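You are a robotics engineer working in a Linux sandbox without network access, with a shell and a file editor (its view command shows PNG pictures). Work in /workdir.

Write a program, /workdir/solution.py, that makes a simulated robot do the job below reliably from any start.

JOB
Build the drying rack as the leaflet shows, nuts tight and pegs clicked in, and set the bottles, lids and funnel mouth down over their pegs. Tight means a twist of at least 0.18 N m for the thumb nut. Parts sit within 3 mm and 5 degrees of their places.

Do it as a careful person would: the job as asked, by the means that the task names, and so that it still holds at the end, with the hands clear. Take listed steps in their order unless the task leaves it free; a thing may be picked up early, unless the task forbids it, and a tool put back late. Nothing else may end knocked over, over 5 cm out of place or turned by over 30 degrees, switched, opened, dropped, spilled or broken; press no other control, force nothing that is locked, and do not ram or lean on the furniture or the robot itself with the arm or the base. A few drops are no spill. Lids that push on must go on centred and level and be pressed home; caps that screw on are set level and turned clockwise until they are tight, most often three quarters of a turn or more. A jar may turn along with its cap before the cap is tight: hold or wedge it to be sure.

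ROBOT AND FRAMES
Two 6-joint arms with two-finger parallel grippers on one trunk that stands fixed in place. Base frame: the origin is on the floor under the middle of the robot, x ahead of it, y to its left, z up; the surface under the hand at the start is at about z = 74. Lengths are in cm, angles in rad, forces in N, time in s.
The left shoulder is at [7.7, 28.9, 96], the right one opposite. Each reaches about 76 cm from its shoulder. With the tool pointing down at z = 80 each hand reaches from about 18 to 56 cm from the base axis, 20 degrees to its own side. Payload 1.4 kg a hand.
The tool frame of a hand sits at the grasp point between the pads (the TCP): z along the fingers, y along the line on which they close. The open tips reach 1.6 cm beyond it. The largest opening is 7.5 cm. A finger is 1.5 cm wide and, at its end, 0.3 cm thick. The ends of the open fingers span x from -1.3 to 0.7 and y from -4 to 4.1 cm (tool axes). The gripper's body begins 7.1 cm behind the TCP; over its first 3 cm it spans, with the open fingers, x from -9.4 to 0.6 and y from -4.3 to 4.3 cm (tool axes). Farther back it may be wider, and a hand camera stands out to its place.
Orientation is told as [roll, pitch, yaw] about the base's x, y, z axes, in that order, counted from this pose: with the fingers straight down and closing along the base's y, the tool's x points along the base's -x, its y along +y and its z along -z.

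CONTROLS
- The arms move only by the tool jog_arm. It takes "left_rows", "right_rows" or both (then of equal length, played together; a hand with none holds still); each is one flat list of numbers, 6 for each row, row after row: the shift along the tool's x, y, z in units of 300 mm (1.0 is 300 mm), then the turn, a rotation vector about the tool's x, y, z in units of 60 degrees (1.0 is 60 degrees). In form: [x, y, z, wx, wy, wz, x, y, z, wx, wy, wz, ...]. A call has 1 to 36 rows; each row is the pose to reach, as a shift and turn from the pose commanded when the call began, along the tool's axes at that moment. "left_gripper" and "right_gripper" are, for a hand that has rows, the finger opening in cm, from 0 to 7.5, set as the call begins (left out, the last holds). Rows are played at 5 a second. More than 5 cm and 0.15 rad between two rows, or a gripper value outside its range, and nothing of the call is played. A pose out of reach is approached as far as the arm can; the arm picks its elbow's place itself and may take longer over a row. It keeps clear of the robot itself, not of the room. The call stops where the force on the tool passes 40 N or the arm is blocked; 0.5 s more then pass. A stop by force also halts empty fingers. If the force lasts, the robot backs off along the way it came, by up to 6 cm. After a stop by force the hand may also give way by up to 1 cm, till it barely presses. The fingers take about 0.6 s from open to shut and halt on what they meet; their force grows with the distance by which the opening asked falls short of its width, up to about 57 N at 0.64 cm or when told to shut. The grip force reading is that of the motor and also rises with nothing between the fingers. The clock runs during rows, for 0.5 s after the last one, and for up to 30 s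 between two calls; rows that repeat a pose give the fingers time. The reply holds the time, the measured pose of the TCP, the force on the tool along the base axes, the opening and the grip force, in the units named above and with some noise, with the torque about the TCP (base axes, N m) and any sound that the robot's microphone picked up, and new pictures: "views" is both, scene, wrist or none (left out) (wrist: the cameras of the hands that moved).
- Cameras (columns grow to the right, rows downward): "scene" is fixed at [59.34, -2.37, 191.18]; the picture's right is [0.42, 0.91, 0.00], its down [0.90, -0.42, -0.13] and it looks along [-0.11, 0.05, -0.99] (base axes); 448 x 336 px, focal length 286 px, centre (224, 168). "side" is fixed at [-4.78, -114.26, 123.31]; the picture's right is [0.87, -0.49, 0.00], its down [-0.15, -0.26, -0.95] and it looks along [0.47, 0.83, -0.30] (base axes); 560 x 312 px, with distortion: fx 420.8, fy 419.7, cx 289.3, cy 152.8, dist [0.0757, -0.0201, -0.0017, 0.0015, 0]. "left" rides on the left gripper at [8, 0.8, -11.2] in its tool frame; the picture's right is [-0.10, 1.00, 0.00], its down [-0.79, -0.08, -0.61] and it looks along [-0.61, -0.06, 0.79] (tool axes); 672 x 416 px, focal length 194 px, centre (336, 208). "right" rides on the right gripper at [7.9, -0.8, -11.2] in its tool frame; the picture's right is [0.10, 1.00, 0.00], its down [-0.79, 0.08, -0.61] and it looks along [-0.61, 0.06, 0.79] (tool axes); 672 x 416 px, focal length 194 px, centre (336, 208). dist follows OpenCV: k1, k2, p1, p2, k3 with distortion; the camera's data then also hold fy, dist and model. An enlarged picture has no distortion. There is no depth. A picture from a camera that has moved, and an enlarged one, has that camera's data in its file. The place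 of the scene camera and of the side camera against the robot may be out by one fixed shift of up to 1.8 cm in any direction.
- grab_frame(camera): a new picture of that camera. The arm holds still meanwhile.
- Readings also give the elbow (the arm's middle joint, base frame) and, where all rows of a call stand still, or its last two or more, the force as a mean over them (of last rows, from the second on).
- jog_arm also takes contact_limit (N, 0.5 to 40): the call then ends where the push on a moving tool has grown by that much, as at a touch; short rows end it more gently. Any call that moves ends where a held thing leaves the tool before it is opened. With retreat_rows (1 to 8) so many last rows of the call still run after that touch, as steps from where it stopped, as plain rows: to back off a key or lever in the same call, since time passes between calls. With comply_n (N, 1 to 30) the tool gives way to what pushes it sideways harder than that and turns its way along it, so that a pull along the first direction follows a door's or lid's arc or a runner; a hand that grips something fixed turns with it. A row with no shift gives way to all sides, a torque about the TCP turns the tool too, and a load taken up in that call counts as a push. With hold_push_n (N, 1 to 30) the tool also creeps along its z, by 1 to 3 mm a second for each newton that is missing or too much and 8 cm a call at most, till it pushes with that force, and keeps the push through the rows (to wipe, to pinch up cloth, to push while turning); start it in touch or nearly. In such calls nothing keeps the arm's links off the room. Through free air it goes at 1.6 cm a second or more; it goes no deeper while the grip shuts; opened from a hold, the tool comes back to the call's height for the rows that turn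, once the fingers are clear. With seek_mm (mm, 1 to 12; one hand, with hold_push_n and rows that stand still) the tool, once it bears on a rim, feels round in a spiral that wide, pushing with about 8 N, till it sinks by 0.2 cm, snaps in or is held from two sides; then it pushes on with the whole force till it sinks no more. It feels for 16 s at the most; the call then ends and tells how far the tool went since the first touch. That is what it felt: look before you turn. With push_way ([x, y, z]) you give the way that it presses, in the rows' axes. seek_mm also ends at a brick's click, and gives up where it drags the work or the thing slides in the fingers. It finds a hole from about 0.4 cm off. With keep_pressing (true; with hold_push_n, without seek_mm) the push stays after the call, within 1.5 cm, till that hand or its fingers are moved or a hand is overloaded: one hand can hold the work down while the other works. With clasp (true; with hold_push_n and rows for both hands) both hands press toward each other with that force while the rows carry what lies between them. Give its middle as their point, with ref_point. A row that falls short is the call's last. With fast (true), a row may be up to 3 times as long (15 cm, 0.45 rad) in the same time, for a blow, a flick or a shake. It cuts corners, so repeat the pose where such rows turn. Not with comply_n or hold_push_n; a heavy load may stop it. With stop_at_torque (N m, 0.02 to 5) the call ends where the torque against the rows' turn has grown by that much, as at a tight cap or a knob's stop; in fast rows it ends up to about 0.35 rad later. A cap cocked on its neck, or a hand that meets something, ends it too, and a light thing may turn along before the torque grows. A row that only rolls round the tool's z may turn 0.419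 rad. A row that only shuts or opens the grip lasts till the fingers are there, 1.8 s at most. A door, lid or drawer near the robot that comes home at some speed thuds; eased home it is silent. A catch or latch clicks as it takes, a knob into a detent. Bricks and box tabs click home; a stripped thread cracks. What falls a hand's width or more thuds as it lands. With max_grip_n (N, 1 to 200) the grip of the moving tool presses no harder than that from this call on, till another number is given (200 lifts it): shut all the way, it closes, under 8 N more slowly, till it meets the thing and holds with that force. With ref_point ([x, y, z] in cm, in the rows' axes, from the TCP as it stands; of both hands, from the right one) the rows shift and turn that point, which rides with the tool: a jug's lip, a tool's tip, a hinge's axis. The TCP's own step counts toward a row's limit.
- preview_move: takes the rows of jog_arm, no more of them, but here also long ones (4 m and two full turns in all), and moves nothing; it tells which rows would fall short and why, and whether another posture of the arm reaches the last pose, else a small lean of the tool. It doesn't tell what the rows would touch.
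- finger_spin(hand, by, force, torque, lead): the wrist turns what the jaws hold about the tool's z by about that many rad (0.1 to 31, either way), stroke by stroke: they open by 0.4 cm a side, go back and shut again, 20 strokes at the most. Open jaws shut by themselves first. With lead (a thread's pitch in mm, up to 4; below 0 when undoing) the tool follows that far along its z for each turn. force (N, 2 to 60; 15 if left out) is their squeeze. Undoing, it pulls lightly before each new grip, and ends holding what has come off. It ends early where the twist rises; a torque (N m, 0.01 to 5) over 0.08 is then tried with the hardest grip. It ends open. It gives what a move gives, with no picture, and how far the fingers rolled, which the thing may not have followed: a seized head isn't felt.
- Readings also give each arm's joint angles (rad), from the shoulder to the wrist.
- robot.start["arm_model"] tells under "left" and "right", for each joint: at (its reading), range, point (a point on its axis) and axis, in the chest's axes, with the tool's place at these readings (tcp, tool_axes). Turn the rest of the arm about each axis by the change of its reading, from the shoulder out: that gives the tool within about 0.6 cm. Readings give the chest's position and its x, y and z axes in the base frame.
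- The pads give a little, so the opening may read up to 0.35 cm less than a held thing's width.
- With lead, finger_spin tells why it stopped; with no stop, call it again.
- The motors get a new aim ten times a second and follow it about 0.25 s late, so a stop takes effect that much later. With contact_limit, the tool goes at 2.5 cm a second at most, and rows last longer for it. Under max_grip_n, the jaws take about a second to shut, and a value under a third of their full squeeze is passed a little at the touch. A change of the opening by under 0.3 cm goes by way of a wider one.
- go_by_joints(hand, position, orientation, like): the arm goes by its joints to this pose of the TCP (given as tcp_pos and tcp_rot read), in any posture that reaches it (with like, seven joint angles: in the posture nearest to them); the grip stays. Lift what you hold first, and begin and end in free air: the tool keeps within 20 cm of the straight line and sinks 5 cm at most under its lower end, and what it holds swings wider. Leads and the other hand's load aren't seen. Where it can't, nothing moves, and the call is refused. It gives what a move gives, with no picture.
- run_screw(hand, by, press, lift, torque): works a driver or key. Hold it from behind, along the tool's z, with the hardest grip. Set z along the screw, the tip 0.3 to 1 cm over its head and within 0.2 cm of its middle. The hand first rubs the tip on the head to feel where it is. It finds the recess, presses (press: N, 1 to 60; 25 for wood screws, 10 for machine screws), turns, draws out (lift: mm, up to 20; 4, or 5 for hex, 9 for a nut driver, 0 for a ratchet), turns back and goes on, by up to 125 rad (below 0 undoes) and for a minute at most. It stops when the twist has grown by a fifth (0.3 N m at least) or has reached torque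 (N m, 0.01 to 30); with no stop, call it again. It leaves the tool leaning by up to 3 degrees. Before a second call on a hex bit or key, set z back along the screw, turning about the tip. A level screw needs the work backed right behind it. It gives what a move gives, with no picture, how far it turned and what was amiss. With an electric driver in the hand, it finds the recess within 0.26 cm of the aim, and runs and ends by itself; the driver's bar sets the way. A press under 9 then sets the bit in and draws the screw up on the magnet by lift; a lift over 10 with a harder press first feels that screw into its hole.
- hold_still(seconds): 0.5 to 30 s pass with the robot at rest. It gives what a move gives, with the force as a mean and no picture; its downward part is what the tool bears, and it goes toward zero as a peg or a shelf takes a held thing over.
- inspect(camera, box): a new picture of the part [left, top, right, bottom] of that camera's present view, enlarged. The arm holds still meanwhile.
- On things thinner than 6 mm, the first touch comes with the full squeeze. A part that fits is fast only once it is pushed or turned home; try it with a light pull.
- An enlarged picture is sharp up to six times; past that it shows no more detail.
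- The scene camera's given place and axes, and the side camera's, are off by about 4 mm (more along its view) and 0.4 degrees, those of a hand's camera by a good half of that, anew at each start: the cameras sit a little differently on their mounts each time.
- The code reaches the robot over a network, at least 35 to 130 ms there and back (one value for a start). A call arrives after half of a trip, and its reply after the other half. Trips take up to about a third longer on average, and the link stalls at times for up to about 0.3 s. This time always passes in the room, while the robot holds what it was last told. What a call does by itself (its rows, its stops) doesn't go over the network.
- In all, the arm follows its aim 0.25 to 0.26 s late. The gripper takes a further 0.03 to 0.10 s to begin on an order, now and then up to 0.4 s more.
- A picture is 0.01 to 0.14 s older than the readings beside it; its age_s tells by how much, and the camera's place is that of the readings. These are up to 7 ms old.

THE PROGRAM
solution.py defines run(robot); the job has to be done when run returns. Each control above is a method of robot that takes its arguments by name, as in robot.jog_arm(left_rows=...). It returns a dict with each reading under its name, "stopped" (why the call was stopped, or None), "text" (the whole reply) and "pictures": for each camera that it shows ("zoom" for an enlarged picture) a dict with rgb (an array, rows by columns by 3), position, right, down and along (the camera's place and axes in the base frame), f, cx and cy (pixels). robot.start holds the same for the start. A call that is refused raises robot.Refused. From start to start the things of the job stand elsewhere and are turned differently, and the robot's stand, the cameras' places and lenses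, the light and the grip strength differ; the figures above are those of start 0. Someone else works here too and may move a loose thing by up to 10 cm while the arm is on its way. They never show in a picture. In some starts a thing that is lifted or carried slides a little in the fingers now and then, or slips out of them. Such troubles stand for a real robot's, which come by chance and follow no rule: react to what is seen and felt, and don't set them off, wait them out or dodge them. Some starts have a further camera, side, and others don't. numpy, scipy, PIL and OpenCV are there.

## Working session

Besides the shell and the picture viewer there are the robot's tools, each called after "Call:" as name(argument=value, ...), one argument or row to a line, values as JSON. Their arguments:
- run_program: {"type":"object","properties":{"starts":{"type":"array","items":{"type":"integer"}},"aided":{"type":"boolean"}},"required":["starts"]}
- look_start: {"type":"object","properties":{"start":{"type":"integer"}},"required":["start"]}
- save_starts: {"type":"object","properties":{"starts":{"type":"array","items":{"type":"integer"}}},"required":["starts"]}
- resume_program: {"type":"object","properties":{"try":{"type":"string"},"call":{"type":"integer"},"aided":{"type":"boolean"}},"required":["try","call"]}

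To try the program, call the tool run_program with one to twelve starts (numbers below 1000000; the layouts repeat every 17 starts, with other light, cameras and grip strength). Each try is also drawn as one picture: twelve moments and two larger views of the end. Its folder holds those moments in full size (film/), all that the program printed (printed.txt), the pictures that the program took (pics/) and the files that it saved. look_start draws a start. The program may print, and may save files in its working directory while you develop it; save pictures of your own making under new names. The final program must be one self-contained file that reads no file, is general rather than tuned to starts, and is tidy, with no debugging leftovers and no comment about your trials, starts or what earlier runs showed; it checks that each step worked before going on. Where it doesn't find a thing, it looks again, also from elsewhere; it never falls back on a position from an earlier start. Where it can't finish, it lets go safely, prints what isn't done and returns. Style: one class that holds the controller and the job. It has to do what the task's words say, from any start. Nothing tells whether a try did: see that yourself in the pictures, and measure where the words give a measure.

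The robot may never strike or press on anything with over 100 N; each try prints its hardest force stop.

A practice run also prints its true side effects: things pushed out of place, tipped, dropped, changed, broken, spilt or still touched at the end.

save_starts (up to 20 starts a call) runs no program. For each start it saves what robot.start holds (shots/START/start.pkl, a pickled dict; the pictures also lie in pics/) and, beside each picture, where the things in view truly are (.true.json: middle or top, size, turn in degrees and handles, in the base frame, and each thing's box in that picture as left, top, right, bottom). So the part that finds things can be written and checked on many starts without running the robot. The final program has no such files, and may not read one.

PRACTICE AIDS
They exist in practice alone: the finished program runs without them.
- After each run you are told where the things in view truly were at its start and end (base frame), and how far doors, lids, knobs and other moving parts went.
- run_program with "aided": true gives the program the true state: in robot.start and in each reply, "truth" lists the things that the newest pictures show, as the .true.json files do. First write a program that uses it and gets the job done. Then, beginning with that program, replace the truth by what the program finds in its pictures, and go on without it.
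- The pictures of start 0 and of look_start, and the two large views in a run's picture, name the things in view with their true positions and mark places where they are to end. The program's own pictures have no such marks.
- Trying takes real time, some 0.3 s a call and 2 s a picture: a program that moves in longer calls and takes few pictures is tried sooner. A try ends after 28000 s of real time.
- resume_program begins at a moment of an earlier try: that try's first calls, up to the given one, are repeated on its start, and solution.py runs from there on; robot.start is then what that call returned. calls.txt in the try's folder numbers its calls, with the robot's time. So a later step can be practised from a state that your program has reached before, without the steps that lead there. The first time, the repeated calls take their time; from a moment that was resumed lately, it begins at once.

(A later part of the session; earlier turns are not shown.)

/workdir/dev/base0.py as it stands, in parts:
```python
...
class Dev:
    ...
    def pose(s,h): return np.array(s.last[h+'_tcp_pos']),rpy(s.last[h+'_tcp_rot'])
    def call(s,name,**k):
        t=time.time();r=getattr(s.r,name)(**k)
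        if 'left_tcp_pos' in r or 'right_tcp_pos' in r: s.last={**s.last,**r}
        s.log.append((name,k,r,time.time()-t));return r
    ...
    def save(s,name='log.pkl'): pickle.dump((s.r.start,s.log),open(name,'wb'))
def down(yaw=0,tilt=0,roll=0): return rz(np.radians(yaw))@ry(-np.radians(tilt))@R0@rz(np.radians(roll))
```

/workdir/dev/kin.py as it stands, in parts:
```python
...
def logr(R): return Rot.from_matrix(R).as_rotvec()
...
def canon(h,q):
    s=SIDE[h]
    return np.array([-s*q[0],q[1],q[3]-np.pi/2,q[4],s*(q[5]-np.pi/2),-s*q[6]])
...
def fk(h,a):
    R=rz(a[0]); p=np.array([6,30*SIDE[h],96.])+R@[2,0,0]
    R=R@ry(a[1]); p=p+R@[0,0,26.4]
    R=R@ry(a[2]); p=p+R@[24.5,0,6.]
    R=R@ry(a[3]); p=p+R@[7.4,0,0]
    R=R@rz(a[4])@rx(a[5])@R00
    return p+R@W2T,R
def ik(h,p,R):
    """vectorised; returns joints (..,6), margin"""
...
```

View /tmp/a.png

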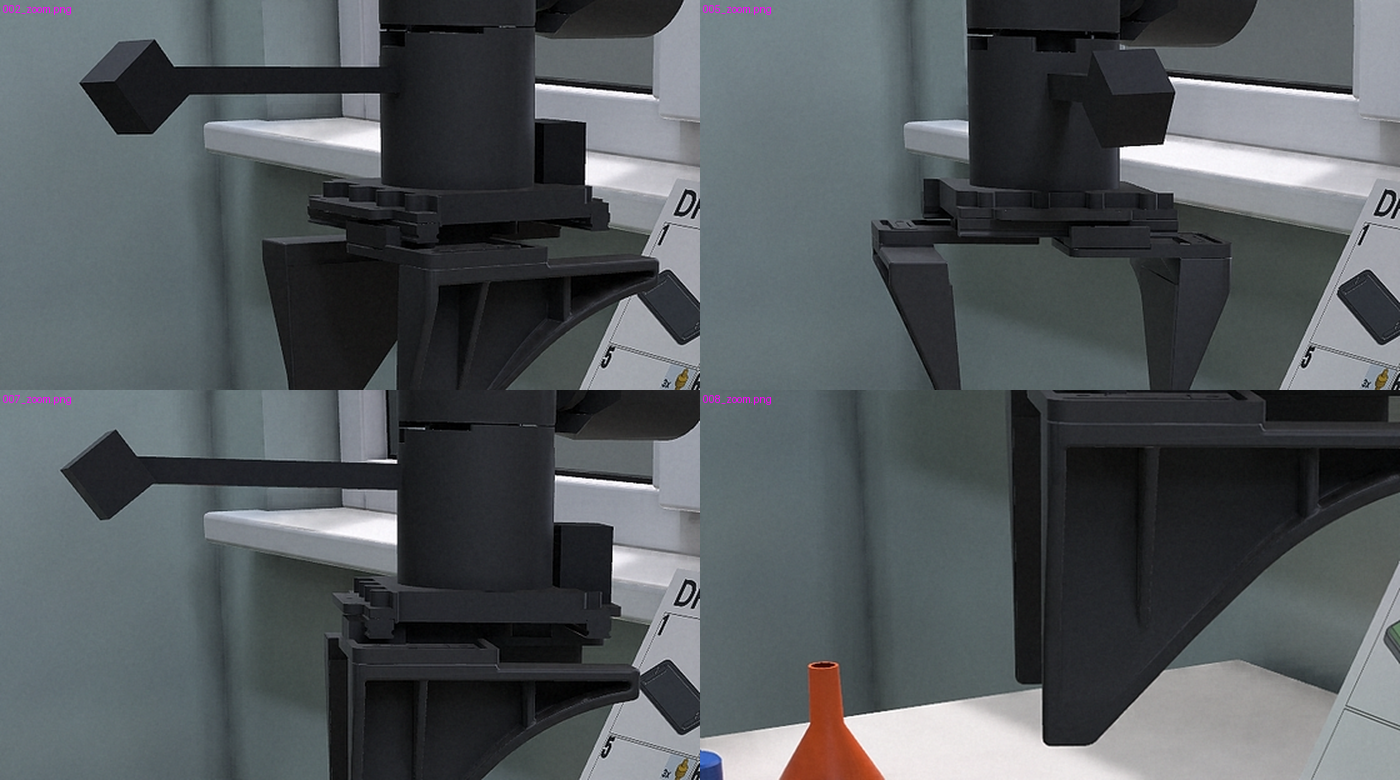

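View /tmp/b.png

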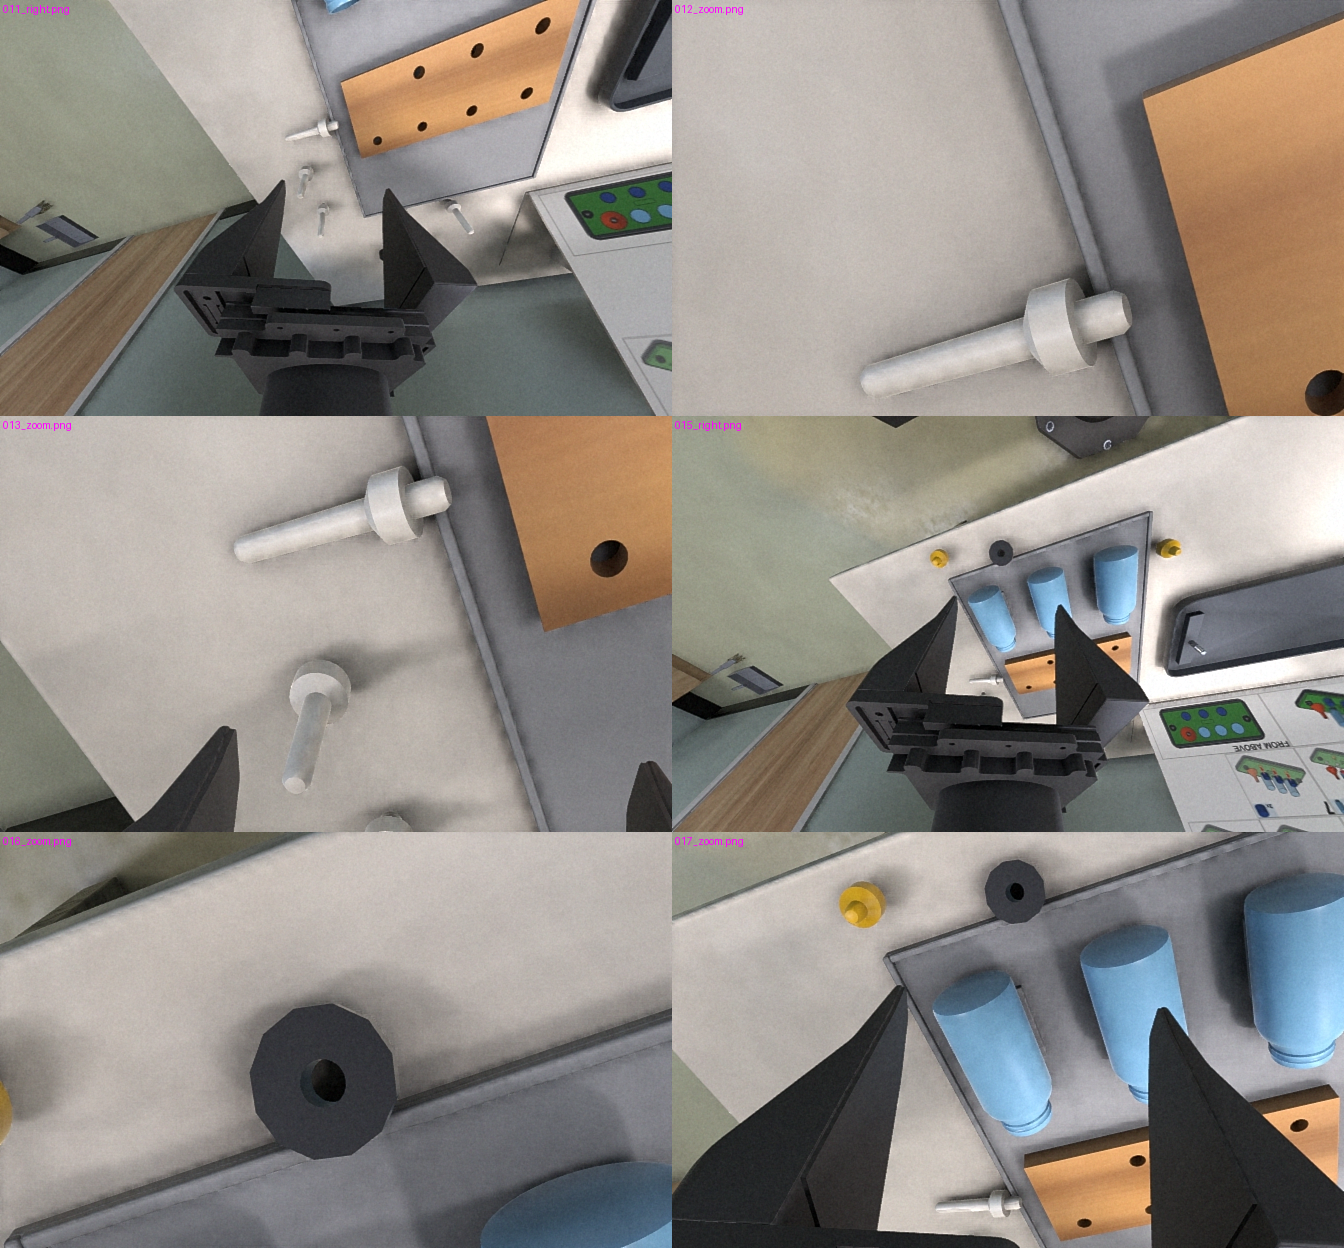

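View /tmp/c.png

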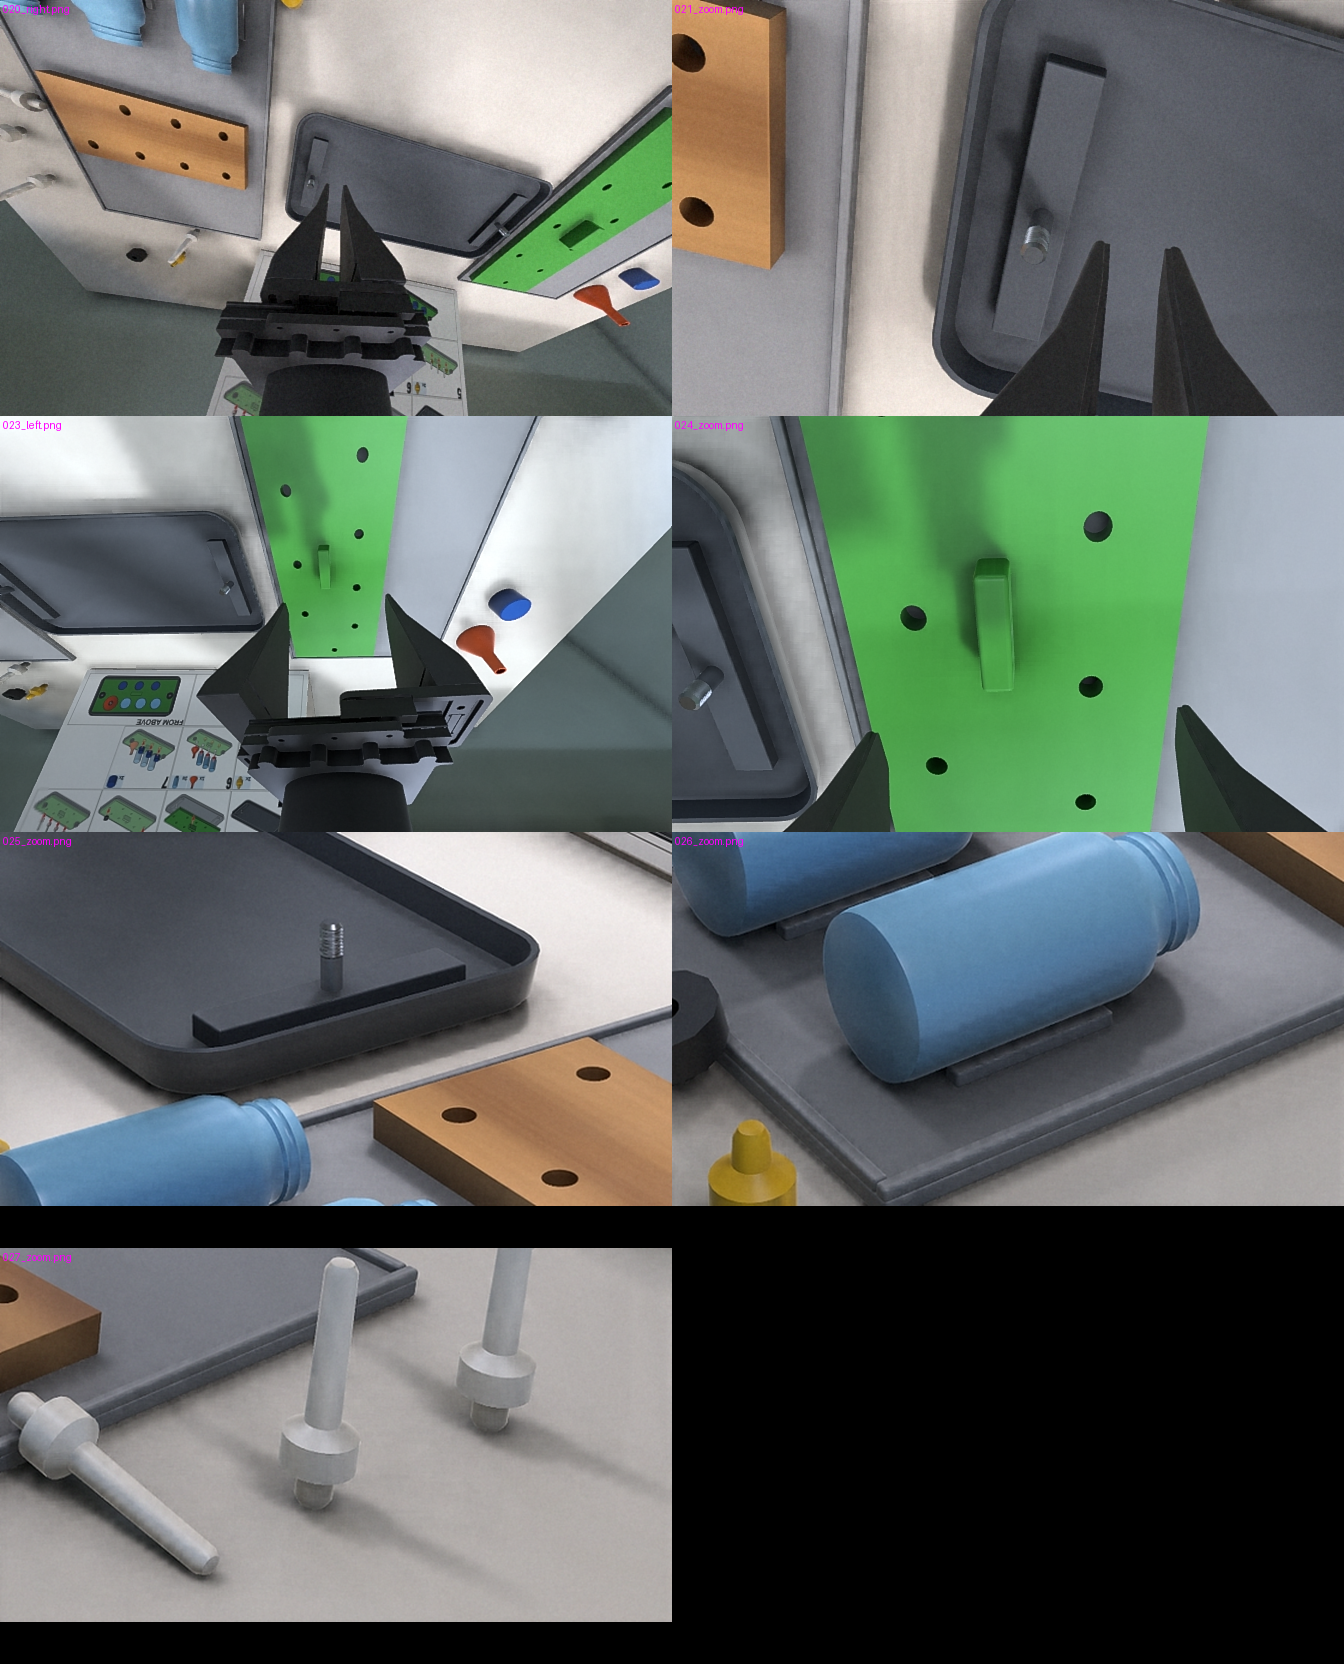

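```bash
cd /workdir/dev; cat >> base0.py <<'EOF'
def jmove(d,h,p,R,grip=None,hold=0,**k):
    """joint-space interpolation"""
    a1,m,sl=ik(h,np.array(p,float),R)
    while True:
        p0,Rc=d.cmd[h];a0=ik(h,p0,Rc)[0]
        n=1
        while True:
            P=[fk(h,a0+(a1-a0)*i/n) for i in range(n+1)]
            if all(np.linalg.norm(P[i+1][0]-P[i][0])<4.5 and np.linalg.norm(logr(P[i+1][1]@P[i][1].T))<.14 for i in range(n)):break
            n+=1
        P=P[1:];last=n<=18
        P=P[:18]+([P[-1]]*hold if last else [])
        rows=[]
        for pp,RR in P: rows+=list(Rc.T@(pp-p0)/30)+list(logr(Rc.T@RR)/(np.pi/3))
        kk=dict(k) if last else {}
        kk[h+'_rows']=[float(v) for v in rows]
        if grip is not None:kk[h+'_gripper']=grip
        r=d.call('jog_arm',**kk);d.cmd[h]=P[-1]
        d.log[-1][1]['_cmd']=(h,P[-1])
        if last:break
    pm,Rm=d.pose(h)
    print(h,'t',r['time_s'],'to',np.array(p,float),'err',pm-p,np.degrees(logr(Rm@R.T)),'dq',np.degrees(canon(h,r[h+'_joint angles'])-a1),r['stopped'],'reach' in r['text'],'rt %.1f'%d.log[-1][3])
    return r
EOF
cd ..; cat > solution.py <<'EOF'
import sys; sys.path.insert(0,'/workdir/dev')
from base0 import *
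def run(robot):
    t0=time.time();print('wall',t0)
    d=Dev(robot);T={t['name']:t for t in robot.start['truth']}
    pan=np.array(T['drip pan']['centre'])
    tg={'left':np.array(T['peg deck']['centre']),'right':pan+[0,-32.7,0]}
    rng=np.random.default_rng(int(robot.start['left_tcp_pos'][0]*100))
    jmove(d,'right',[22,-42,97],down(-30))
    for h in ('left','right'):
        k=0
        while k<26:
            p=tg[h]+[rng.uniform(-22,12),rng.uniform(-22,22),0];p[2]=rng.uniform(87,97)
            if p[0]<20 or p[0]>pan[0]+9: continue
            R=down(rng.uniform(-150,150),rng.uniform(-30,55))
            a,m,sl=ik(h,p,R)
            if m<.1 or sl<1: continue
            c=p+R@[8,0,-11.2]
            if c[2]<90 or c[0]<15: continue
            v=R.T@(tg[h]-c);z=v@[-.61,0,.79]
            if z<0 or abs(v[1]/z)>.8 or not -.7<v@[-.79,0,-.61]/z<-.2: continue
            a0=ik(h,*d.cmd[h])[0]
            P=[fk(h,a0+(a-a0)*t) for t in np.linspace(0,1,12)]
            if min(min(q[2],(q+Q@[8,0,-11.2])[2]) for q,Q in P)<86 or max(q[0] for q,Q in P)>pan[0]+10: continue
            jmove(d,h,p,R,views='wrist',hold=1);k+=1
            if k%9==0:
                for it in range(4):
                    pm,Rm=d.pose(h);pc,Rc=d.cmd[h]
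                    jmove(d,h,pc+(p-pm),R@Rm.T@Rc,views='wrist' if it==3 else 'none')
                    pm,Rm=d.pose(h);print('   resid',pm-p,np.degrees(logr(Rm@R.T)))
        if h=='left': jmove(d,'left',[22,42,97],down(30))
    d.save();print('wall',time.time(),time.time()-t0)
EOF
```

```text
(no output)
```

Call:
run_program(
  starts=[4,12,9,21],
  aided=true,
)

```text
start 4: the program ran to its end; ended at 214 s after 85 calls; force stops 0; side effects: none; picture: runs/005_start4/film.png
truly, at the start (base frame, cm): drip pan middle [38.6, -3.0, 76.0], turned -90.0 degrees; peg deck middle [35.7, 24.9, 76.2], turned 0.0 degrees; wide-mouth bottle middle [25.3, -28.1, 76.7], turned 90.0 degrees; deep lid middle [34.3, 47.6, 75.3], turned 104.0 degrees; wide-mouth bottle middle [25.3, -35.7, 76.7], turned 90.0 degrees; deep lid middle [26.1, 46.9, 75.3], turned -113.0 degrees; wide-mouth bottle middle [25.3, -43.3, 76.7], turned 90.0 degrees; deep lid middle [44.8, 47.4, 75.3], turned 45.0 degrees; small funnel middle [23.2, 36.9, 77.9], turned 151.0 degrees; thumb nut middle [27.3, -19.7, 74.8], turned 1.0 degrees; thumb nut middle [54.6, -46.3, 75.0], turned 88.0 degrees; long peg middle [48.0, -32.6, 78.0], turned 106.0 degrees; long peg middle [52.1, -9.3, 77.4], turned 109.0 degrees; long peg middle [18.5, -19.0, 77.4], turned 137.0 degrees; long peg middle [48.8, -26.0, 75.4], turned -84.0 degrees; short peg middle [28.1, -1.2, 75.6], turned 103.0 degrees
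truly, at the end (base frame, cm): drip pan middle [38.6, -3.0, 76.0], turned -90.0 degrees; peg deck middle [35.7, 24.9, 76.2], turned 0.0 degrees; wide-mouth bottle middle [25.3, -28.1, 76.7], turned 90.0 degrees; deep lid middle [34.3, 47.6, 75.3], turned 104.0 degrees; wide-mouth bottle middle [25.3, -35.7, 76.7], turned 90.0 degrees; deep lid middle [26.1, 46.9, 75.3], turned -113.0 degrees; wide-mouth bottle middle [25.3, -43.3, 76.7], turned 90.0 degrees; deep lid middle [44.8, 47.4, 75.3], turned 45.0 degrees; small funnel middle [23.2, 36.9, 77.9], turned 151.0 degrees; thumb nut middle [27.3, -19.7, 74.8], turned 1.0 degrees; thumb nut middle [54.6, -46.3, 75.0], turned 88.0 degrees; long peg middle [48.0, -32.6, 78.0], turned 106.0 degrees; long peg middle [52.1, -9.3, 77.4], turned 109.0 degrees; long peg middle [18.5, -19.0, 77.4], turned 137.0 degrees; long peg middle [48.8, -26.0, 75.4], turned -84.0 degrees; short peg middle [28.1, -1.2, 75.6], turned 103.0 degrees
189  0.293 -0.468] None False rt 2.2
right t 178.9 to [ 42.174 -14.015  93.091] err [-0.054  0.035 -0.471] [ 0.312  0.652 -0.615] dq [-0.103  0.747 -0.225  0.052  0.6    0.669] None False rt 4.2
right t 185.5 to [ 24.619 -42.713  88.032] err [-0.029 -0.007 -0.212] [-0.023  0.655  0.66 ] dq [ 0.343  0.58  -0.034 -0.01  -0.412 -0.313] None False rt 3.5
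right t 186.2 to [ 24.649 -42.706  88.244] err [-0.009 -0.034 -0.194] [-0.063  0.565  0.767] dq [ 0.268  0.671 -0.171 -0.035 -0.458 -0.453] None False rt 0.7
   resid [ 0.021 -0.027  0.018] [-0.039 -0.09   0.108]
right t 187.0 to [ 24.628 -42.68   88.226] err [-0.008 -0.06  -0.156] [-0.13   0.524  0.764] dq [ 0.255  0.528 -0.146 -0.066 -0.436 -0.575] None False rt 0.6
   resid [ 0.001 -0.027  0.038] [-0.069 -0.041 -0.004]
right t 187.8 to [ 24.628 -42.653  88.188] err [-0.038 -0.067 -0.128] [-0.198  0.482  0.76 ] dq [ 0.228  0.341 -0.065 -0.035 -0.464 -0.598] None False rt 0.7
   resid [-0.029 -0.007  0.028] [-0.069 -0.041 -0.004]
right t 188.5 to [ 24.657 -42.646  88.16 ] err [-0.057 -0.064 -0.1  ] [-0.267  0.441  0.7  ] dq [ 0.193  0.204 -0.001 -0.037 -0.493 -0.512] None False rt 1.4
   resid [-0.019  0.003  0.028] [-0.069 -0.041 -0.061]
right t 190.5 to [ 41.551 -33.727  91.874] err [-0.181  0.227  0.116] [ 0.18  -0.49  -0.568] dq [ 0.144 -0.983  1.26  -0.712  0.364  0.619] None False rt 2.4
right t 192.0 to [ 38.958 -28.376  87.23 ] err [ 0.032 -0.004 -0.16 ] [0.212 0.421 0.322] dq [-0.191  0.507 -0.311  0.144  0.342 -0.421] None False rt 2.3
right t 194.6 to [ 37.934 -26.023  92.551] err [-0.284  0.033 -0.641] [0.182 0.965 0.262] dq [-0.076  0.479  0.983 -0.674  0.404 -0.4  ] None False rt 3.3
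right t 201.0 to [ 33.62  -36.574  92.488] err [ 0.03   0.024 -0.128] [-0.547  0.498 -0.203] dq [ 0.427  0.567 -0.24   0.092 -0.608  0.654] None False rt 3.0
right t 207.0 to [ 32.549 -32.986  89.005] err [-0.009  0.006 -0.085] [0.273 0.889 0.128] dq [-0.335  0.503 -0.567  0.652  0.69  -0.383] None False rt 3.4
right t 209.6 to [ 39.433 -29.662  93.299] err [-0.223  0.112  0.061] [-0.74  -0.622 -0.167] dq [ 0.496 -1.061  1.221 -0.766 -0.791  0.639] None False rt 3.2
right t 211.5 to [ 44.961 -19.794  89.361] err [0.049 0.024 0.629] [ 0.433 -0.451  0.13 ] dq [-0.154 -0.75  -0.29   0.323  0.41  -0.299] None False rt 2.6
right t 213.9 to [ 31.284 -45.33   94.69 ] err [ 0.266 -0.22  -0.3  ] [-0.479 -0.048 -0.239] dq [ 0.137  0.578 -0.09  -0.704 -0.431  0.302] None False rt 3.4
wall 1798001752.1156592 234.82882380485535

start 12: the program ran to its end; ended at 201 s after 77 calls; force stops 0; side effects: none; picture: runs/005_start12/film.png
truly, at the start (base frame, cm): drip pan middle [43.6, 2.0, 76.0], turned -90.0 degrees; peg deck middle [41.1, 30.2, 76.2], turned 0.0 degrees; wide-mouth bottle middle [30.3, -23.1, 76.7], turned 90.0 degrees; deep lid middle [39.5, 52.8, 75.3], turned -106.0 degrees; wide-mouth bottle middle [30.3, -30.7, 76.7], turned 90.0 degrees; deep lid middle [23.0, 7.5, 75.3], turned 132.0 degrees; wide-mouth bottle middle [30.3, -38.3, 76.7], turned 90.0 degrees; deep lid middle [27.8, 52.3, 75.3], turned 141.0 degrees; small funnel middle [49.6, 52.1, 77.3], turned -15.0 degrees; thumb nut middle [29.7, -45.6, 74.8], turned -50.0 degrees; thumb nut middle [56.6, -47.5, 74.8], turned -117.0 degrees; long peg middle [60.0, -25.2, 77.4], turned 129.0 degrees; long peg middle [64.5, -40.6, 77.4], turned 156.0 degrees; long peg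 middle [43.1, -40.2, 76.4], turned 16.0 degrees; long peg middle [58.5, -32.8, 78.3], turned 99.0 degrees; short peg middle [57.0, -17.0, 75.6], turned -9.0 degrees
truly, at the end (base frame, cm): drip pan middle [43.6, 2.0, 76.0], turned -90.0 degrees; peg deck middle [41.1, 30.2, 76.2], turned 0.0 degrees; wide-mouth bottle middle [30.3, -23.1, 76.7], turned 90.0 degrees; deep lid middle [39.5, 52.8, 75.3], turned -106.0 degrees; wide-mouth bottle middle [30.3, -30.7, 76.7], turned 90.0 degrees; deep lid middle [23.0, 7.5, 75.3], turned 132.0 degrees; wide-mouth bottle middle [30.3, -38.3, 76.7], turned 90.0 degrees; deep lid middle [27.8, 52.3, 75.3], turned 141.0 degrees; small funnel middle [49.6, 52.1, 77.3], turned -15.0 degrees; thumb nut middle [29.7, -45.6, 74.8], turned -50.0 degrees; thumb nut middle [56.6, -47.5, 74.8], turned -117.0 degrees; long peg middle [60.0, -25.2, 77.4], turned 129.0 degrees; long peg middle [64.5, -40.6, 77.4], turned 156.0 degrees; long peg middle [43.1, -40.2, 76.4], turned 16.0 degrees; long peg middle [58.5, -32.8, 78.3], turned 99.0 degrees; short peg middle [57.0, -17.0, 75.6], turned -9.0 degrees
6   -0.32  -0.336 -0.513] None False rt 3.9
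right t 167.5 to [ 39.577 -31.685  95.804] err [-0.117  0.055 -0.214] [ 0.524  0.728 -0.544] dq [-0.223  0.408 -0.083  0.352  0.482  0.271] None False rt 4.0
right t 171.4 to [ 38.545 -22.621  92.57 ] err [ 0.045 -0.179 -0.4  ] [ 0.323  0.618 -0.674] dq [-0.497  0.631 -0.062 -0.085  0.521  0.247] None False rt 4.1
right t 172.3 to [ 38.501 -22.443  92.969] err [ 0.039 -0.047 -0.309] [ 0.506  0.417 -0.481] dq [-0.497  0.353  0.064 -0.248  0.694  0.049] None False rt 0.9
   resid [-0.005  0.131  0.09 ] [ 0.183 -0.202  0.191]
right t 173.1 to [ 38.506 -22.574  92.879] err [ 0.074  0.004 -0.239] [ 0.618  0.298 -0.098] dq [-0.373  0.142  0.094 -0.335  0.755 -0.3  ] None False rt 0.7
   resid [0.035 0.051 0.07 ] [ 0.113 -0.118  0.385]
right t 173.9 to [ 38.471 -22.625  92.809] err [ 0.099  0.045 -0.179] [0.697 0.219 0.267] dq [-0.362 -0.08   0.183 -0.485  0.819 -0.634] None False rt 0.8
   resid [0.025 0.041 0.06 ] [ 0.078 -0.076  0.367]
right t 174.8 to [ 38.447 -22.667  92.749] err [ 0.113  0.027 -0.019] [ 0.448 -0.273  0.271] dq [-0.179 -0.275  0.264 -0.595  0.356 -0.491] None False rt 1.7
   resid [ 0.015 -0.019  0.16 ] [-0.25  -0.489  0.003]
right t 177.2 to [ 48.513 -25.459  87.375] err [-0.063 -0.061  0.405] [-0.291 -0.438  0.829] dq [ 0.086 -1.077  1.104 -0.495 -0.414 -0.746] None False rt 3.0
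right t 180.7 to [ 32.668 -31.821  92.351] err [0.232 0.031 0.059] [-0.429  0.228  0.476] dq [ 0.262  0.696 -0.773  0.242 -0.336 -0.33 ] None False rt 3.8
right t 182.8 to [32.016 -9.648 89.724] err [-0.056  0.218  0.136] [0.573 0.077 0.334] dq [ 0.084 -0.235 -0.201  0.101  0.484  0.063] None False rt 2.8
right t 186.6 to [ 40.799 -40.856  95.896] err [-0.159 -0.014 -0.136] [-0.6   -0.132  0.505] dq [ 0.091 -0.481  0.824 -0.659 -0.419 -0.4  ] None False rt 4.3
right t 190.9 to [ 29.701 -46.319  93.482] err [ 0.149 -0.111  0.088] [ 0.035  0.522 -0.323] dq [ 0.397  0.382 -0.608  0.195 -0.762  0.635] None False rt 4.7
right t 194.6 to [ 49.768 -34.919  94.598] err [-0.248  0.179  0.282] [ 0.44  -0.615 -0.343] dq [ 0.086 -1.225  1.373 -0.707  0.408  0.483] None False rt 4.6
right t 199.1 to [ 45.824 -14.595  87.727] err [-0.074 -0.115 -0.337] [-0.21   1.138  0.473] dq [-0.258  0.666 -0.499  0.523  0.373 -0.732] None False rt 4.9
right t 200.5 to [ 35.826 -18.914  87.21 ] err [ 0.254 -0.066 -0.1  ] [ 0.341  0.371 -0.398] dq [-0.611  0.686 -0.585  0.045  0.506 -0.039] None False rt 2.6
wall 1798001734.8120012 216.3708610534668

start 9: the program ran to its end; ended at 213 s after 84 calls; force stops 0; side effects: none; picture: runs/005_start9/film.png
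truly, at the start (base frame, cm): drip pan middle [53.6, 7.0, 76.0], turned -90.0 degrees; peg deck middle [51.1, 35.2, 76.2], turned 0.0 degrees; wide-mouth bottle middle [40.3, -18.1, 76.7], turned 90.0 degrees; deep lid middle [30.8, 38.0, 75.3], turned -175.0 degrees; wide-mouth bottle middle [40.3, -25.7, 76.7], turned 90.0 degrees; deep lid middle [35.8, 45.8, 75.9], turned 53.0 degrees; wide-mouth bottle middle [40.3, -33.3, 76.7], turned 90.0 degrees; deep lid middle [52.7, 50.0, 75.9], turned 40.0 degrees; small funnel middle [65.3, 47.8, 77.9], turned -105.0 degrees; thumb nut middle [33.2, -6.5, 74.8], turned 116.0 degrees; thumb nut middle [41.0, -41.8, 74.8], turned -74.0 degrees; long peg middle [66.1, 5.6, 77.4], turned -29.0 degrees; long peg middle [30.4, -25.9, 77.4], turned -131.0 degrees; long peg middle [64.9, -19.5, 78.0], turned 107.0 degrees; long peg middle [30.2, -33.1, 77.4], turned -120.0 degrees; short peg middle [49.2, -42.9, 75.6], turned 33.0 degrees
truly, at the end (base frame, cm): drip pan middle [53.6, 7.0, 76.0], turned -90.0 degrees; peg deck middle [51.1, 35.2, 76.2], turned 0.0 degrees; wide-mouth bottle middle [40.3, -18.1, 76.7], turned 90.0 degrees; deep lid middle [30.8, 38.0, 75.3], turned -175.0 degrees; wide-mouth bottle middle [40.3, -25.7, 76.7], turned 90.0 degrees; deep lid middle [35.8, 45.8, 75.9], turned 53.0 degrees; wide-mouth bottle middle [40.3, -33.3, 76.7], turned 90.0 degrees; deep lid middle [52.7, 50.0, 75.9], turned 40.0 degrees; small funnel middle [65.3, 47.8, 77.9], turned -105.0 degrees; thumb nut middle [33.2, -6.5, 74.8], turned 116.0 degrees; thumb nut middle [41.0, -41.8, 74.8], turned -74.0 degrees; long peg middle [66.1, 5.6, 77.4], turned -29.0 degrees; long peg middle [30.4, -25.9, 77.4], turned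 -131.0 degrees; long peg middle [64.9, -19.5, 78.0], turned 107.0 degrees; long peg middle [30.2, -33.1, 77.4], turned -120.0 degrees; short peg middle [49.2, -42.9, 75.6], turned 33.0 degrees
-0.156  0.597  0.766] None False rt 2.6
right t 174.6 to [ 36.909 -33.131  96.708] err [ 0.231 -0.159 -0.338] [-0.394  0.037  0.954] dq [ 0.136  0.783 -0.379 -0.372 -0.582 -0.736] None False rt 1.7
right t 179.9 to [ 54.462 -32.566  93.259] err [-0.062 -0.244  0.251] [-0.523  0.064 -0.587] dq [-0.175 -0.403 -0.033  0.092 -0.523  0.553] None False rt 2.3
right t 180.8 to [ 54.524 -32.322  93.008] err [-0.134 -0.288  0.242] [-0.661  0.015 -0.716] dq [-0.188 -0.755  0.648 -0.378 -0.672  0.724] None False rt 0.8
   resid [-0.072 -0.044 -0.009] [-0.138 -0.049 -0.129]
right t 181.7 to [ 54.597 -32.279  93.017] err [-0.207 -0.331  0.243] [-0.799 -0.035 -0.844] dq [-0.216 -1.322  1.448 -0.886 -0.802  0.736] None False rt 0.9
   resid [-0.072 -0.044  0.001] [-0.138 -0.049 -0.129]
right t 182.5 to [ 54.669 -32.235  93.016] err [-0.129 -0.285  0.204] [-0.505 -0.031 -0.42 ] dq [-0.245 -0.577  0.461 -0.175 -0.416  0.289] None False rt 0.7
   resid [ 0.078  0.046 -0.039] [0.295 0.005 0.424]
right t 183.3 to [ 54.591 -32.281  93.054] err [-0.091 -0.229 -0.424] [-0.092  0.386 -0.129] dq [-0.267  0.162  0.502 -0.216 -0.22  -0.176] None False rt 1.7
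   resid [ 0.038  0.056 -0.629] [0.415 0.415 0.289]
right t 188.8 to [ 47.184 -20.138  95.122] err [ 0.016  0.028 -0.472] [0.391 0.802 0.137] dq [-0.168  0.829 -0.245  0.058  0.458 -0.26 ] None False rt 2.0
right t 191.7 to [ 32.784 -22.397  96.201] err [ 0.036 -0.073 -0.081] [ 0.351  0.685 -0.307] dq [-0.577  0.448 -0.473  0.61   0.774  0.206] None False rt 3.9
right t 194.1 to [ 40.835 -16.178  95.473] err [-0.085 -0.122 -0.053] [ 0.026 -0.653 -0.359] dq [-0.03  -0.863  1.183 -1.082 -0.309  0.223] None False rt 3.2
right t 199.4 to [ 53.616 -30.004  92.578] err [0.034 0.354 0.312] [ 0.179 -0.518  0.773] dq [ 0.33  -0.39  -0.143 -0.077  0.256 -0.457] None False rt 2.3
right t 203.3 to [ 46.179 -29.397  87.867] err [-0.039 -0.023 -0.317] [ 0.427  0.988 -0.348] dq [-0.15   0.96  -0.831  0.877  0.178  0.327] None False rt 4.5
right t 205.2 to [ 34.404 -37.074  94.616] err [ 0.466  0.194 -0.076] [-0.09  -0.432  0.783] dq [ 0.479  0.467 -0.166 -0.792  0.205 -0.3  ] None False rt 3.1
right t 208.0 to [44.49  -3.951 91.622] err [-0.     0.241  0.418] [ 0.516 -0.028  0.524] dq [ 0.1   -0.244 -0.538  0.33   0.488 -0.405] None False rt 3.3
right t 212.5 to [ 35.816 -28.55   94.22 ] err [ 0.234  0.07  -0.2  ] [-0.182 -0.088  0.032] dq [ 0.148  0.609 -0.074 -0.552 -0.236  0.021] None False rt 4.8
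wall 1798001750.8526413 232.80302381515503

start 21: the program ran to its end; ended at 174 s after 77 calls; force stops 0; side effects: none; picture: runs/005_start21/film.png
truly, at the start (base frame, cm): drip pan middle [38.6, -3.0, 76.0], turned -90.0 degrees; peg deck middle [35.7, 24.9, 76.2], turned 0.0 degrees; wide-mouth bottle middle [25.3, -28.1, 76.7], turned 90.0 degrees; deep lid middle [34.3, 47.6, 75.3], turned 104.0 degrees; wide-mouth bottle middle [25.3, -35.7, 76.7], turned 90.0 degrees; deep lid middle [26.1, 46.9, 75.3], turned -113.0 degrees; wide-mouth bottle middle [25.3, -43.3, 76.7], turned 90.0 degrees; deep lid middle [44.8, 47.4, 75.3], turned 45.0 degrees; small funnel middle [23.2, 36.9, 77.9], turned 151.0 degrees; thumb nut middle [27.3, -19.7, 74.8], turned 1.0 degrees; thumb nut middle [54.6, -46.3, 75.0], turned 88.0 degrees; long peg middle [48.0, -32.6, 78.0], turned 106.0 degrees; long peg middle [52.1, -9.3, 77.4], turned 109.0 degrees; long peg middle [18.5, -19.0, 77.4], turned 137.0 degrees; long peg middle [48.8, -26.0, 75.4], turned -84.0 degrees; short peg middle [28.1, -1.2, 75.6], turned 103.0 degrees
truly, at the end (base frame, cm): drip pan middle [38.6, -3.0, 76.0], turned -90.0 degrees; peg deck middle [35.7, 24.9, 76.2], turned 0.0 degrees; wide-mouth bottle middle [25.3, -28.1, 76.7], turned 90.0 degrees; deep lid middle [34.3, 47.6, 75.3], turned 104.0 degrees; wide-mouth bottle middle [25.3, -35.7, 76.7], turned 90.0 degrees; deep lid middle [26.1, 46.9, 75.3], turned -113.0 degrees; wide-mouth bottle middle [25.3, -43.3, 76.7], turned 90.0 degrees; deep lid middle [44.8, 47.4, 75.3], turned 45.0 degrees; small funnel middle [23.2, 36.9, 77.9], turned 151.0 degrees; thumb nut middle [27.3, -19.7, 74.8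], turned 1.0 degrees; thumb nut middle [54.6, -46.3, 75.0], turned 88.0 degrees; long peg middle [48.0, -32.6, 78.0], turned 106.0 degrees; long peg middle [52.1, -9.3, 77.4], turned 109.0 degrees; long peg middle [18.5, -19.0, 77.4], turned 137.0 degrees; long peg middle [48.8, -26.0, 75.4], turned -84.0 degrees; short peg middle [28.1, -1.2, 75.6], turned 103.0 degrees
.497 -0.694] None False rt 4.3
right t 140.9 to [ 37.884 -18.683  92.105] err [-0.484 -0.357  0.065] [-0.508  0.569 -0.948] dq [-0.154 -0.655  0.521  0.809 -0.519  0.631] None False rt 3.5
right t 143.5 to [ 28.924 -32.588  91.192] err [ 0.346 -0.192  0.008] [-0.318 -0.159 -0.169] dq [-0.279  0.534 -0.53  -0.259 -0.309 -0.2  ] None False rt 2.9
right t 144.2 to [ 28.578 -32.396  91.185] err [ 0.382 -0.264 -0.005] [-0.686 -0.423 -0.06 ] dq [-0.186  0.49  -0.414 -0.482 -0.625 -0.178] None False rt 0.8
   resid [ 0.036 -0.072 -0.012] [-0.369 -0.262  0.109]
right t 145.0 to [ 28.541 -32.323  91.197] err [ 0.199 -0.227 -0.027] [-0.568 -0.225  0.04 ] dq [-0.205  0.214 -0.098 -0.376 -0.595 -0.203] None False rt 0.8
   resid [-0.184  0.038 -0.022] [0.119 0.196 0.099]
right t 145.8 to [ 28.725 -32.361  91.22 ] err [-0.035 -0.159 -0.04 ] [-0.424  0.022  0.143] dq [-0.075 -0.006  0.151 -0.032 -0.472 -0.283] None False rt 1.2
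   resid [-0.234  0.068 -0.012] [0.144 0.247 0.104]
right t 146.5 to [ 28.959 -32.429  91.232] err [-0.249 -0.101 -0.052] [-0.305  0.219  0.126] dq [-0.006 -0.296  0.44   0.103 -0.324 -0.141] None False rt 1.7
   resid [-0.214  0.058 -0.012] [ 0.119  0.196 -0.015]
right t 148.1 to [ 41.006 -32.048  91.192] err [-0.406 -0.032 -0.152] [ 0.707 -0.414 -0.481] dq [-0.317 -1.052  1.646 -0.956  0.61   0.187] None False rt 2.5
right t 153.7 to [ 42.872 -23.429  89.223] err [ 0.028 -0.051  0.287] [ 0.629  0.247 -0.029] dq [-0.389 -0.434 -0.34   0.415  0.679 -0.522] None False rt 2.5
right t 157.4 to [ 36.842 -33.494  91.823] err [-0.182  0.094 -0.513] [-0.499  0.831 -0.237] dq [ 0.3    0.682  0.505 -0.291 -0.433  0.642] None False rt 4.6
right t 161.4 to [ 26.434 -32.263  94.706] err [ 0.296 -0.217  0.004] [-0.475 -0.066  0.498] dq [ 0.086  0.724 -0.735 -0.22  -0.339 -0.425] None False rt 4.7
right t 164.4 to [ 35.794 -14.561  93.681] err [-0.164  0.011  0.039] [ 0.622  0.545 -0.135] dq [-0.136 -0.415  0.094  0.027  0.873 -0.298] None False rt 3.7
right t 167.0 to [ 20.427 -24.475  94.86 ] err [ 0.453  0.105 -0.05 ] [-0.327 -0.463  0.314] dq [ 0.507  0.757 -0.327 -0.829 -0.372  0.244] None False rt 3.4
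right t 172.4 to [ 43.579 -39.668  91.042] err [-0.479  0.058  0.058] [-0.593  0.206 -0.135] dq [ 0.219 -1.056  1.541 -0.426 -0.597  0.357] None False rt 1.7
right t 173.7 to [ 34.488 -42.476  93.736] err [ 0.052  0.066 -0.176] [-0.166  0.702 -0.286] dq [ 0.411  0.692 -0.319  0.168 -0.481  0.654] None False rt 2.2
wall 1798001716.6285012 199.33096599578857
```

```bash
cd /workdir; grep wall runs/00[5-9]*/printed.txt
```

```text
runs/005_start12/printed.txt:wall 1798001518.4411414
runs/005_start12/printed.txt:wall 1798001734.8120012 216.3708610534668
runs/005_start21/printed.txt:wall 1798001517.2975357
runs/005_start21/printed.txt:wall 1798001716.6285012 199.33096599578857
runs/005_start4/printed.txt:wall 1798001517.286836
runs/005_start4/printed.txt:wall 1798001752.1156592 234.82882380485535
runs/005_start9/printed.txt:wall 1798001518.049618
runs/005_start9/printed.txt:wall 1798001750.8526413 232.80302381515503
```

```bash
cd /workdir/dev; cat > cam.py <<'EOF'
import numpy as np,cv2,json
from kin import *
def load(f):
    d=json.load(open(f[:-4]+'.json'));d={k:(np.array(v,float) if isinstance(v,list) else v) for k,v in d.items()}
    d['rgb']=cv2.imread(f)[...,::-1].copy();return d
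def camR(p):
    M=np.c_[p['right'],p['down'],p['along']];u,s,v=np.linalg.svd(M);return u@v
def proj(p,X,C=None,R=None):
    C=p['position'] if C is None else C;R=camR(p) if R is None else R
    x=(np.asarray(X,float)-C)@R
    return np.stack([p['cx']+p['f']*x[...,0]/x[...,2],p['cy']+p['f']*x[...,1]/x[...,2]],-1)
def back(p,uv,z,C=None,R=None):
    C=p['position'] if C is None else C;R=camR(p) if R is None else R
    uv=np.asarray(uv,float);d=np.stack([(uv[...,0]-p['cx'])/p['f'],(uv[...,1]-p['cy'])/p['f'],np.ones(uv.shape[:-1])],-1)@R.T
    return C+d*((z-C[2])/d[...,2])[...,None]
def ortho(p,x0,x1,y0,y1,z,res=.05):
    X,Y=np.meshgrid(np.arange(x1,x0,-res),np.arange(y1,y0,-res),indexing='ij')
    uv=proj(p,np.stack([X,Y,np.full_like(X,z)],-1)).astype(np.float32)-.5
    return cv2.remap(p['rgb'],uv[...,0],uv[...,1],cv2.INTER_CUBIC)
def holes(rgb,kind):
    f=rgb.astype(np.float32)+2
    r,g,b=f[...,0],f[...,1],f[...,2]
    if kind=='deck': sc=(g-np.maximum(r,b))/g;m=(sc>.25)&(g>40);val=g-np.maximum(r,b)
    else: sc=(r-b)/r;m=(sc>.33)&(r>70)&(g>b)&(g>.45*r)&(g<.85*r);val=r
    n,lab,st,_=cv2.connectedComponentsWithStats(m.astype(np.uint8))
    out=[]
    for i in np.argsort(-st[1:,4])[:3]+1:
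        if st[i,4]<400: break
        cs,hi=cv2.findContours((lab==i).astype(np.uint8),cv2.RETR_CCOMP,cv2.CHAIN_APPROX_NONE)
        for c,h in zip(cs,hi[0]):
            if h[3]<0 or len(c)<6: continue
            mk=np.zeros(m.shape,np.uint8);cv2.drawContours(mk,[c],0,1,-1)
            m1=cv2.dilate(mk,np.ones((3,3)));m2=cv2.dilate(m1,np.ones((3,3)))
            v=g if kind=='deck' else r
            bg=np.median(v[(m2>0)&(m1==0)]);lo=v[mk>0].min()
            if lo>.7*bg: continue
            w=np.clip((bg*.92-v)/(bg*.92-max(lo,.45*bg)),0,1)*m1
            yy,xx=np.nonzero(m1);w=w[yy,xx]
            out.append([(xx*w).sum()/w.sum()+.5,(yy*w).sum()/w.sum()+.5,w.sum()])
    return np.array(out).reshape(-1,3)
EOF
python3 -c "
from cam import *
np.set_printoptions(precision=2,suppress=True)
p=load('../runs/003_start1/pics/009_zoom.png');h=holes(p['rgb'],'deck');X=back(p,h[:,:2],75.6);print(X-X.mean(0),X.mean(0),2*np.sqrt(h[:,2]/np.pi)*115/p['f'])
p=load('../runs/003_start1/pics/006_zoom.png');h=holes(p['rgb'],'block');X=back(p,h[:,:2],76.2);print(X-X.mean(0),X.mean(0),2*np.sqrt(h[:,2]/np.pi)*115/p['f'])
o=[ortho(load('../runs/003_start1/pics/%03d_zoom.png'%k),22,68,y,y+36,z,.08) for k,y,z in ((9,10,75.6),(8,-21,75.2),(7,-56,74.6))]
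cv2.imwrite('/tmp/a.png',np.hstack(o)[...,::-1])
"
```

```text
[[-14.4   -0.11  -0.  ]
 [ -9.43   3.03  -0.  ]
 [ -7.11  -3.97  -0.  ]
 [ -3.14   3.03  -0.  ]
 [ -0.01  -3.96  -0.  ]
 [  3.15   3.03  -0.  ]
 [  7.09  -3.97  -0.  ]
 [  9.44   3.03  -0.  ]
 [ 14.41  -0.12  -0.  ]] [47.3  23.69 75.6 ] [0.97 1.02 1.02 1.   0.97 0.99 0.96 0.97 0.88]
[[-3.29  6.37  0.  ]
 [-3.29  1.31  0.  ]
 [-3.28 -3.74  0.  ]
 [ 1.96  6.36  0.  ]
 [ 1.97  0.96  0.  ]
 [ 1.97  1.3   0.  ]
 [ 1.97 -3.75  0.  ]
 [ 2.   -8.82  0.  ]] [ 50.23 -35.01  76.2 ] [1.02 1.01 1.01 1.   0.47 0.99 0.99 0.99]
```

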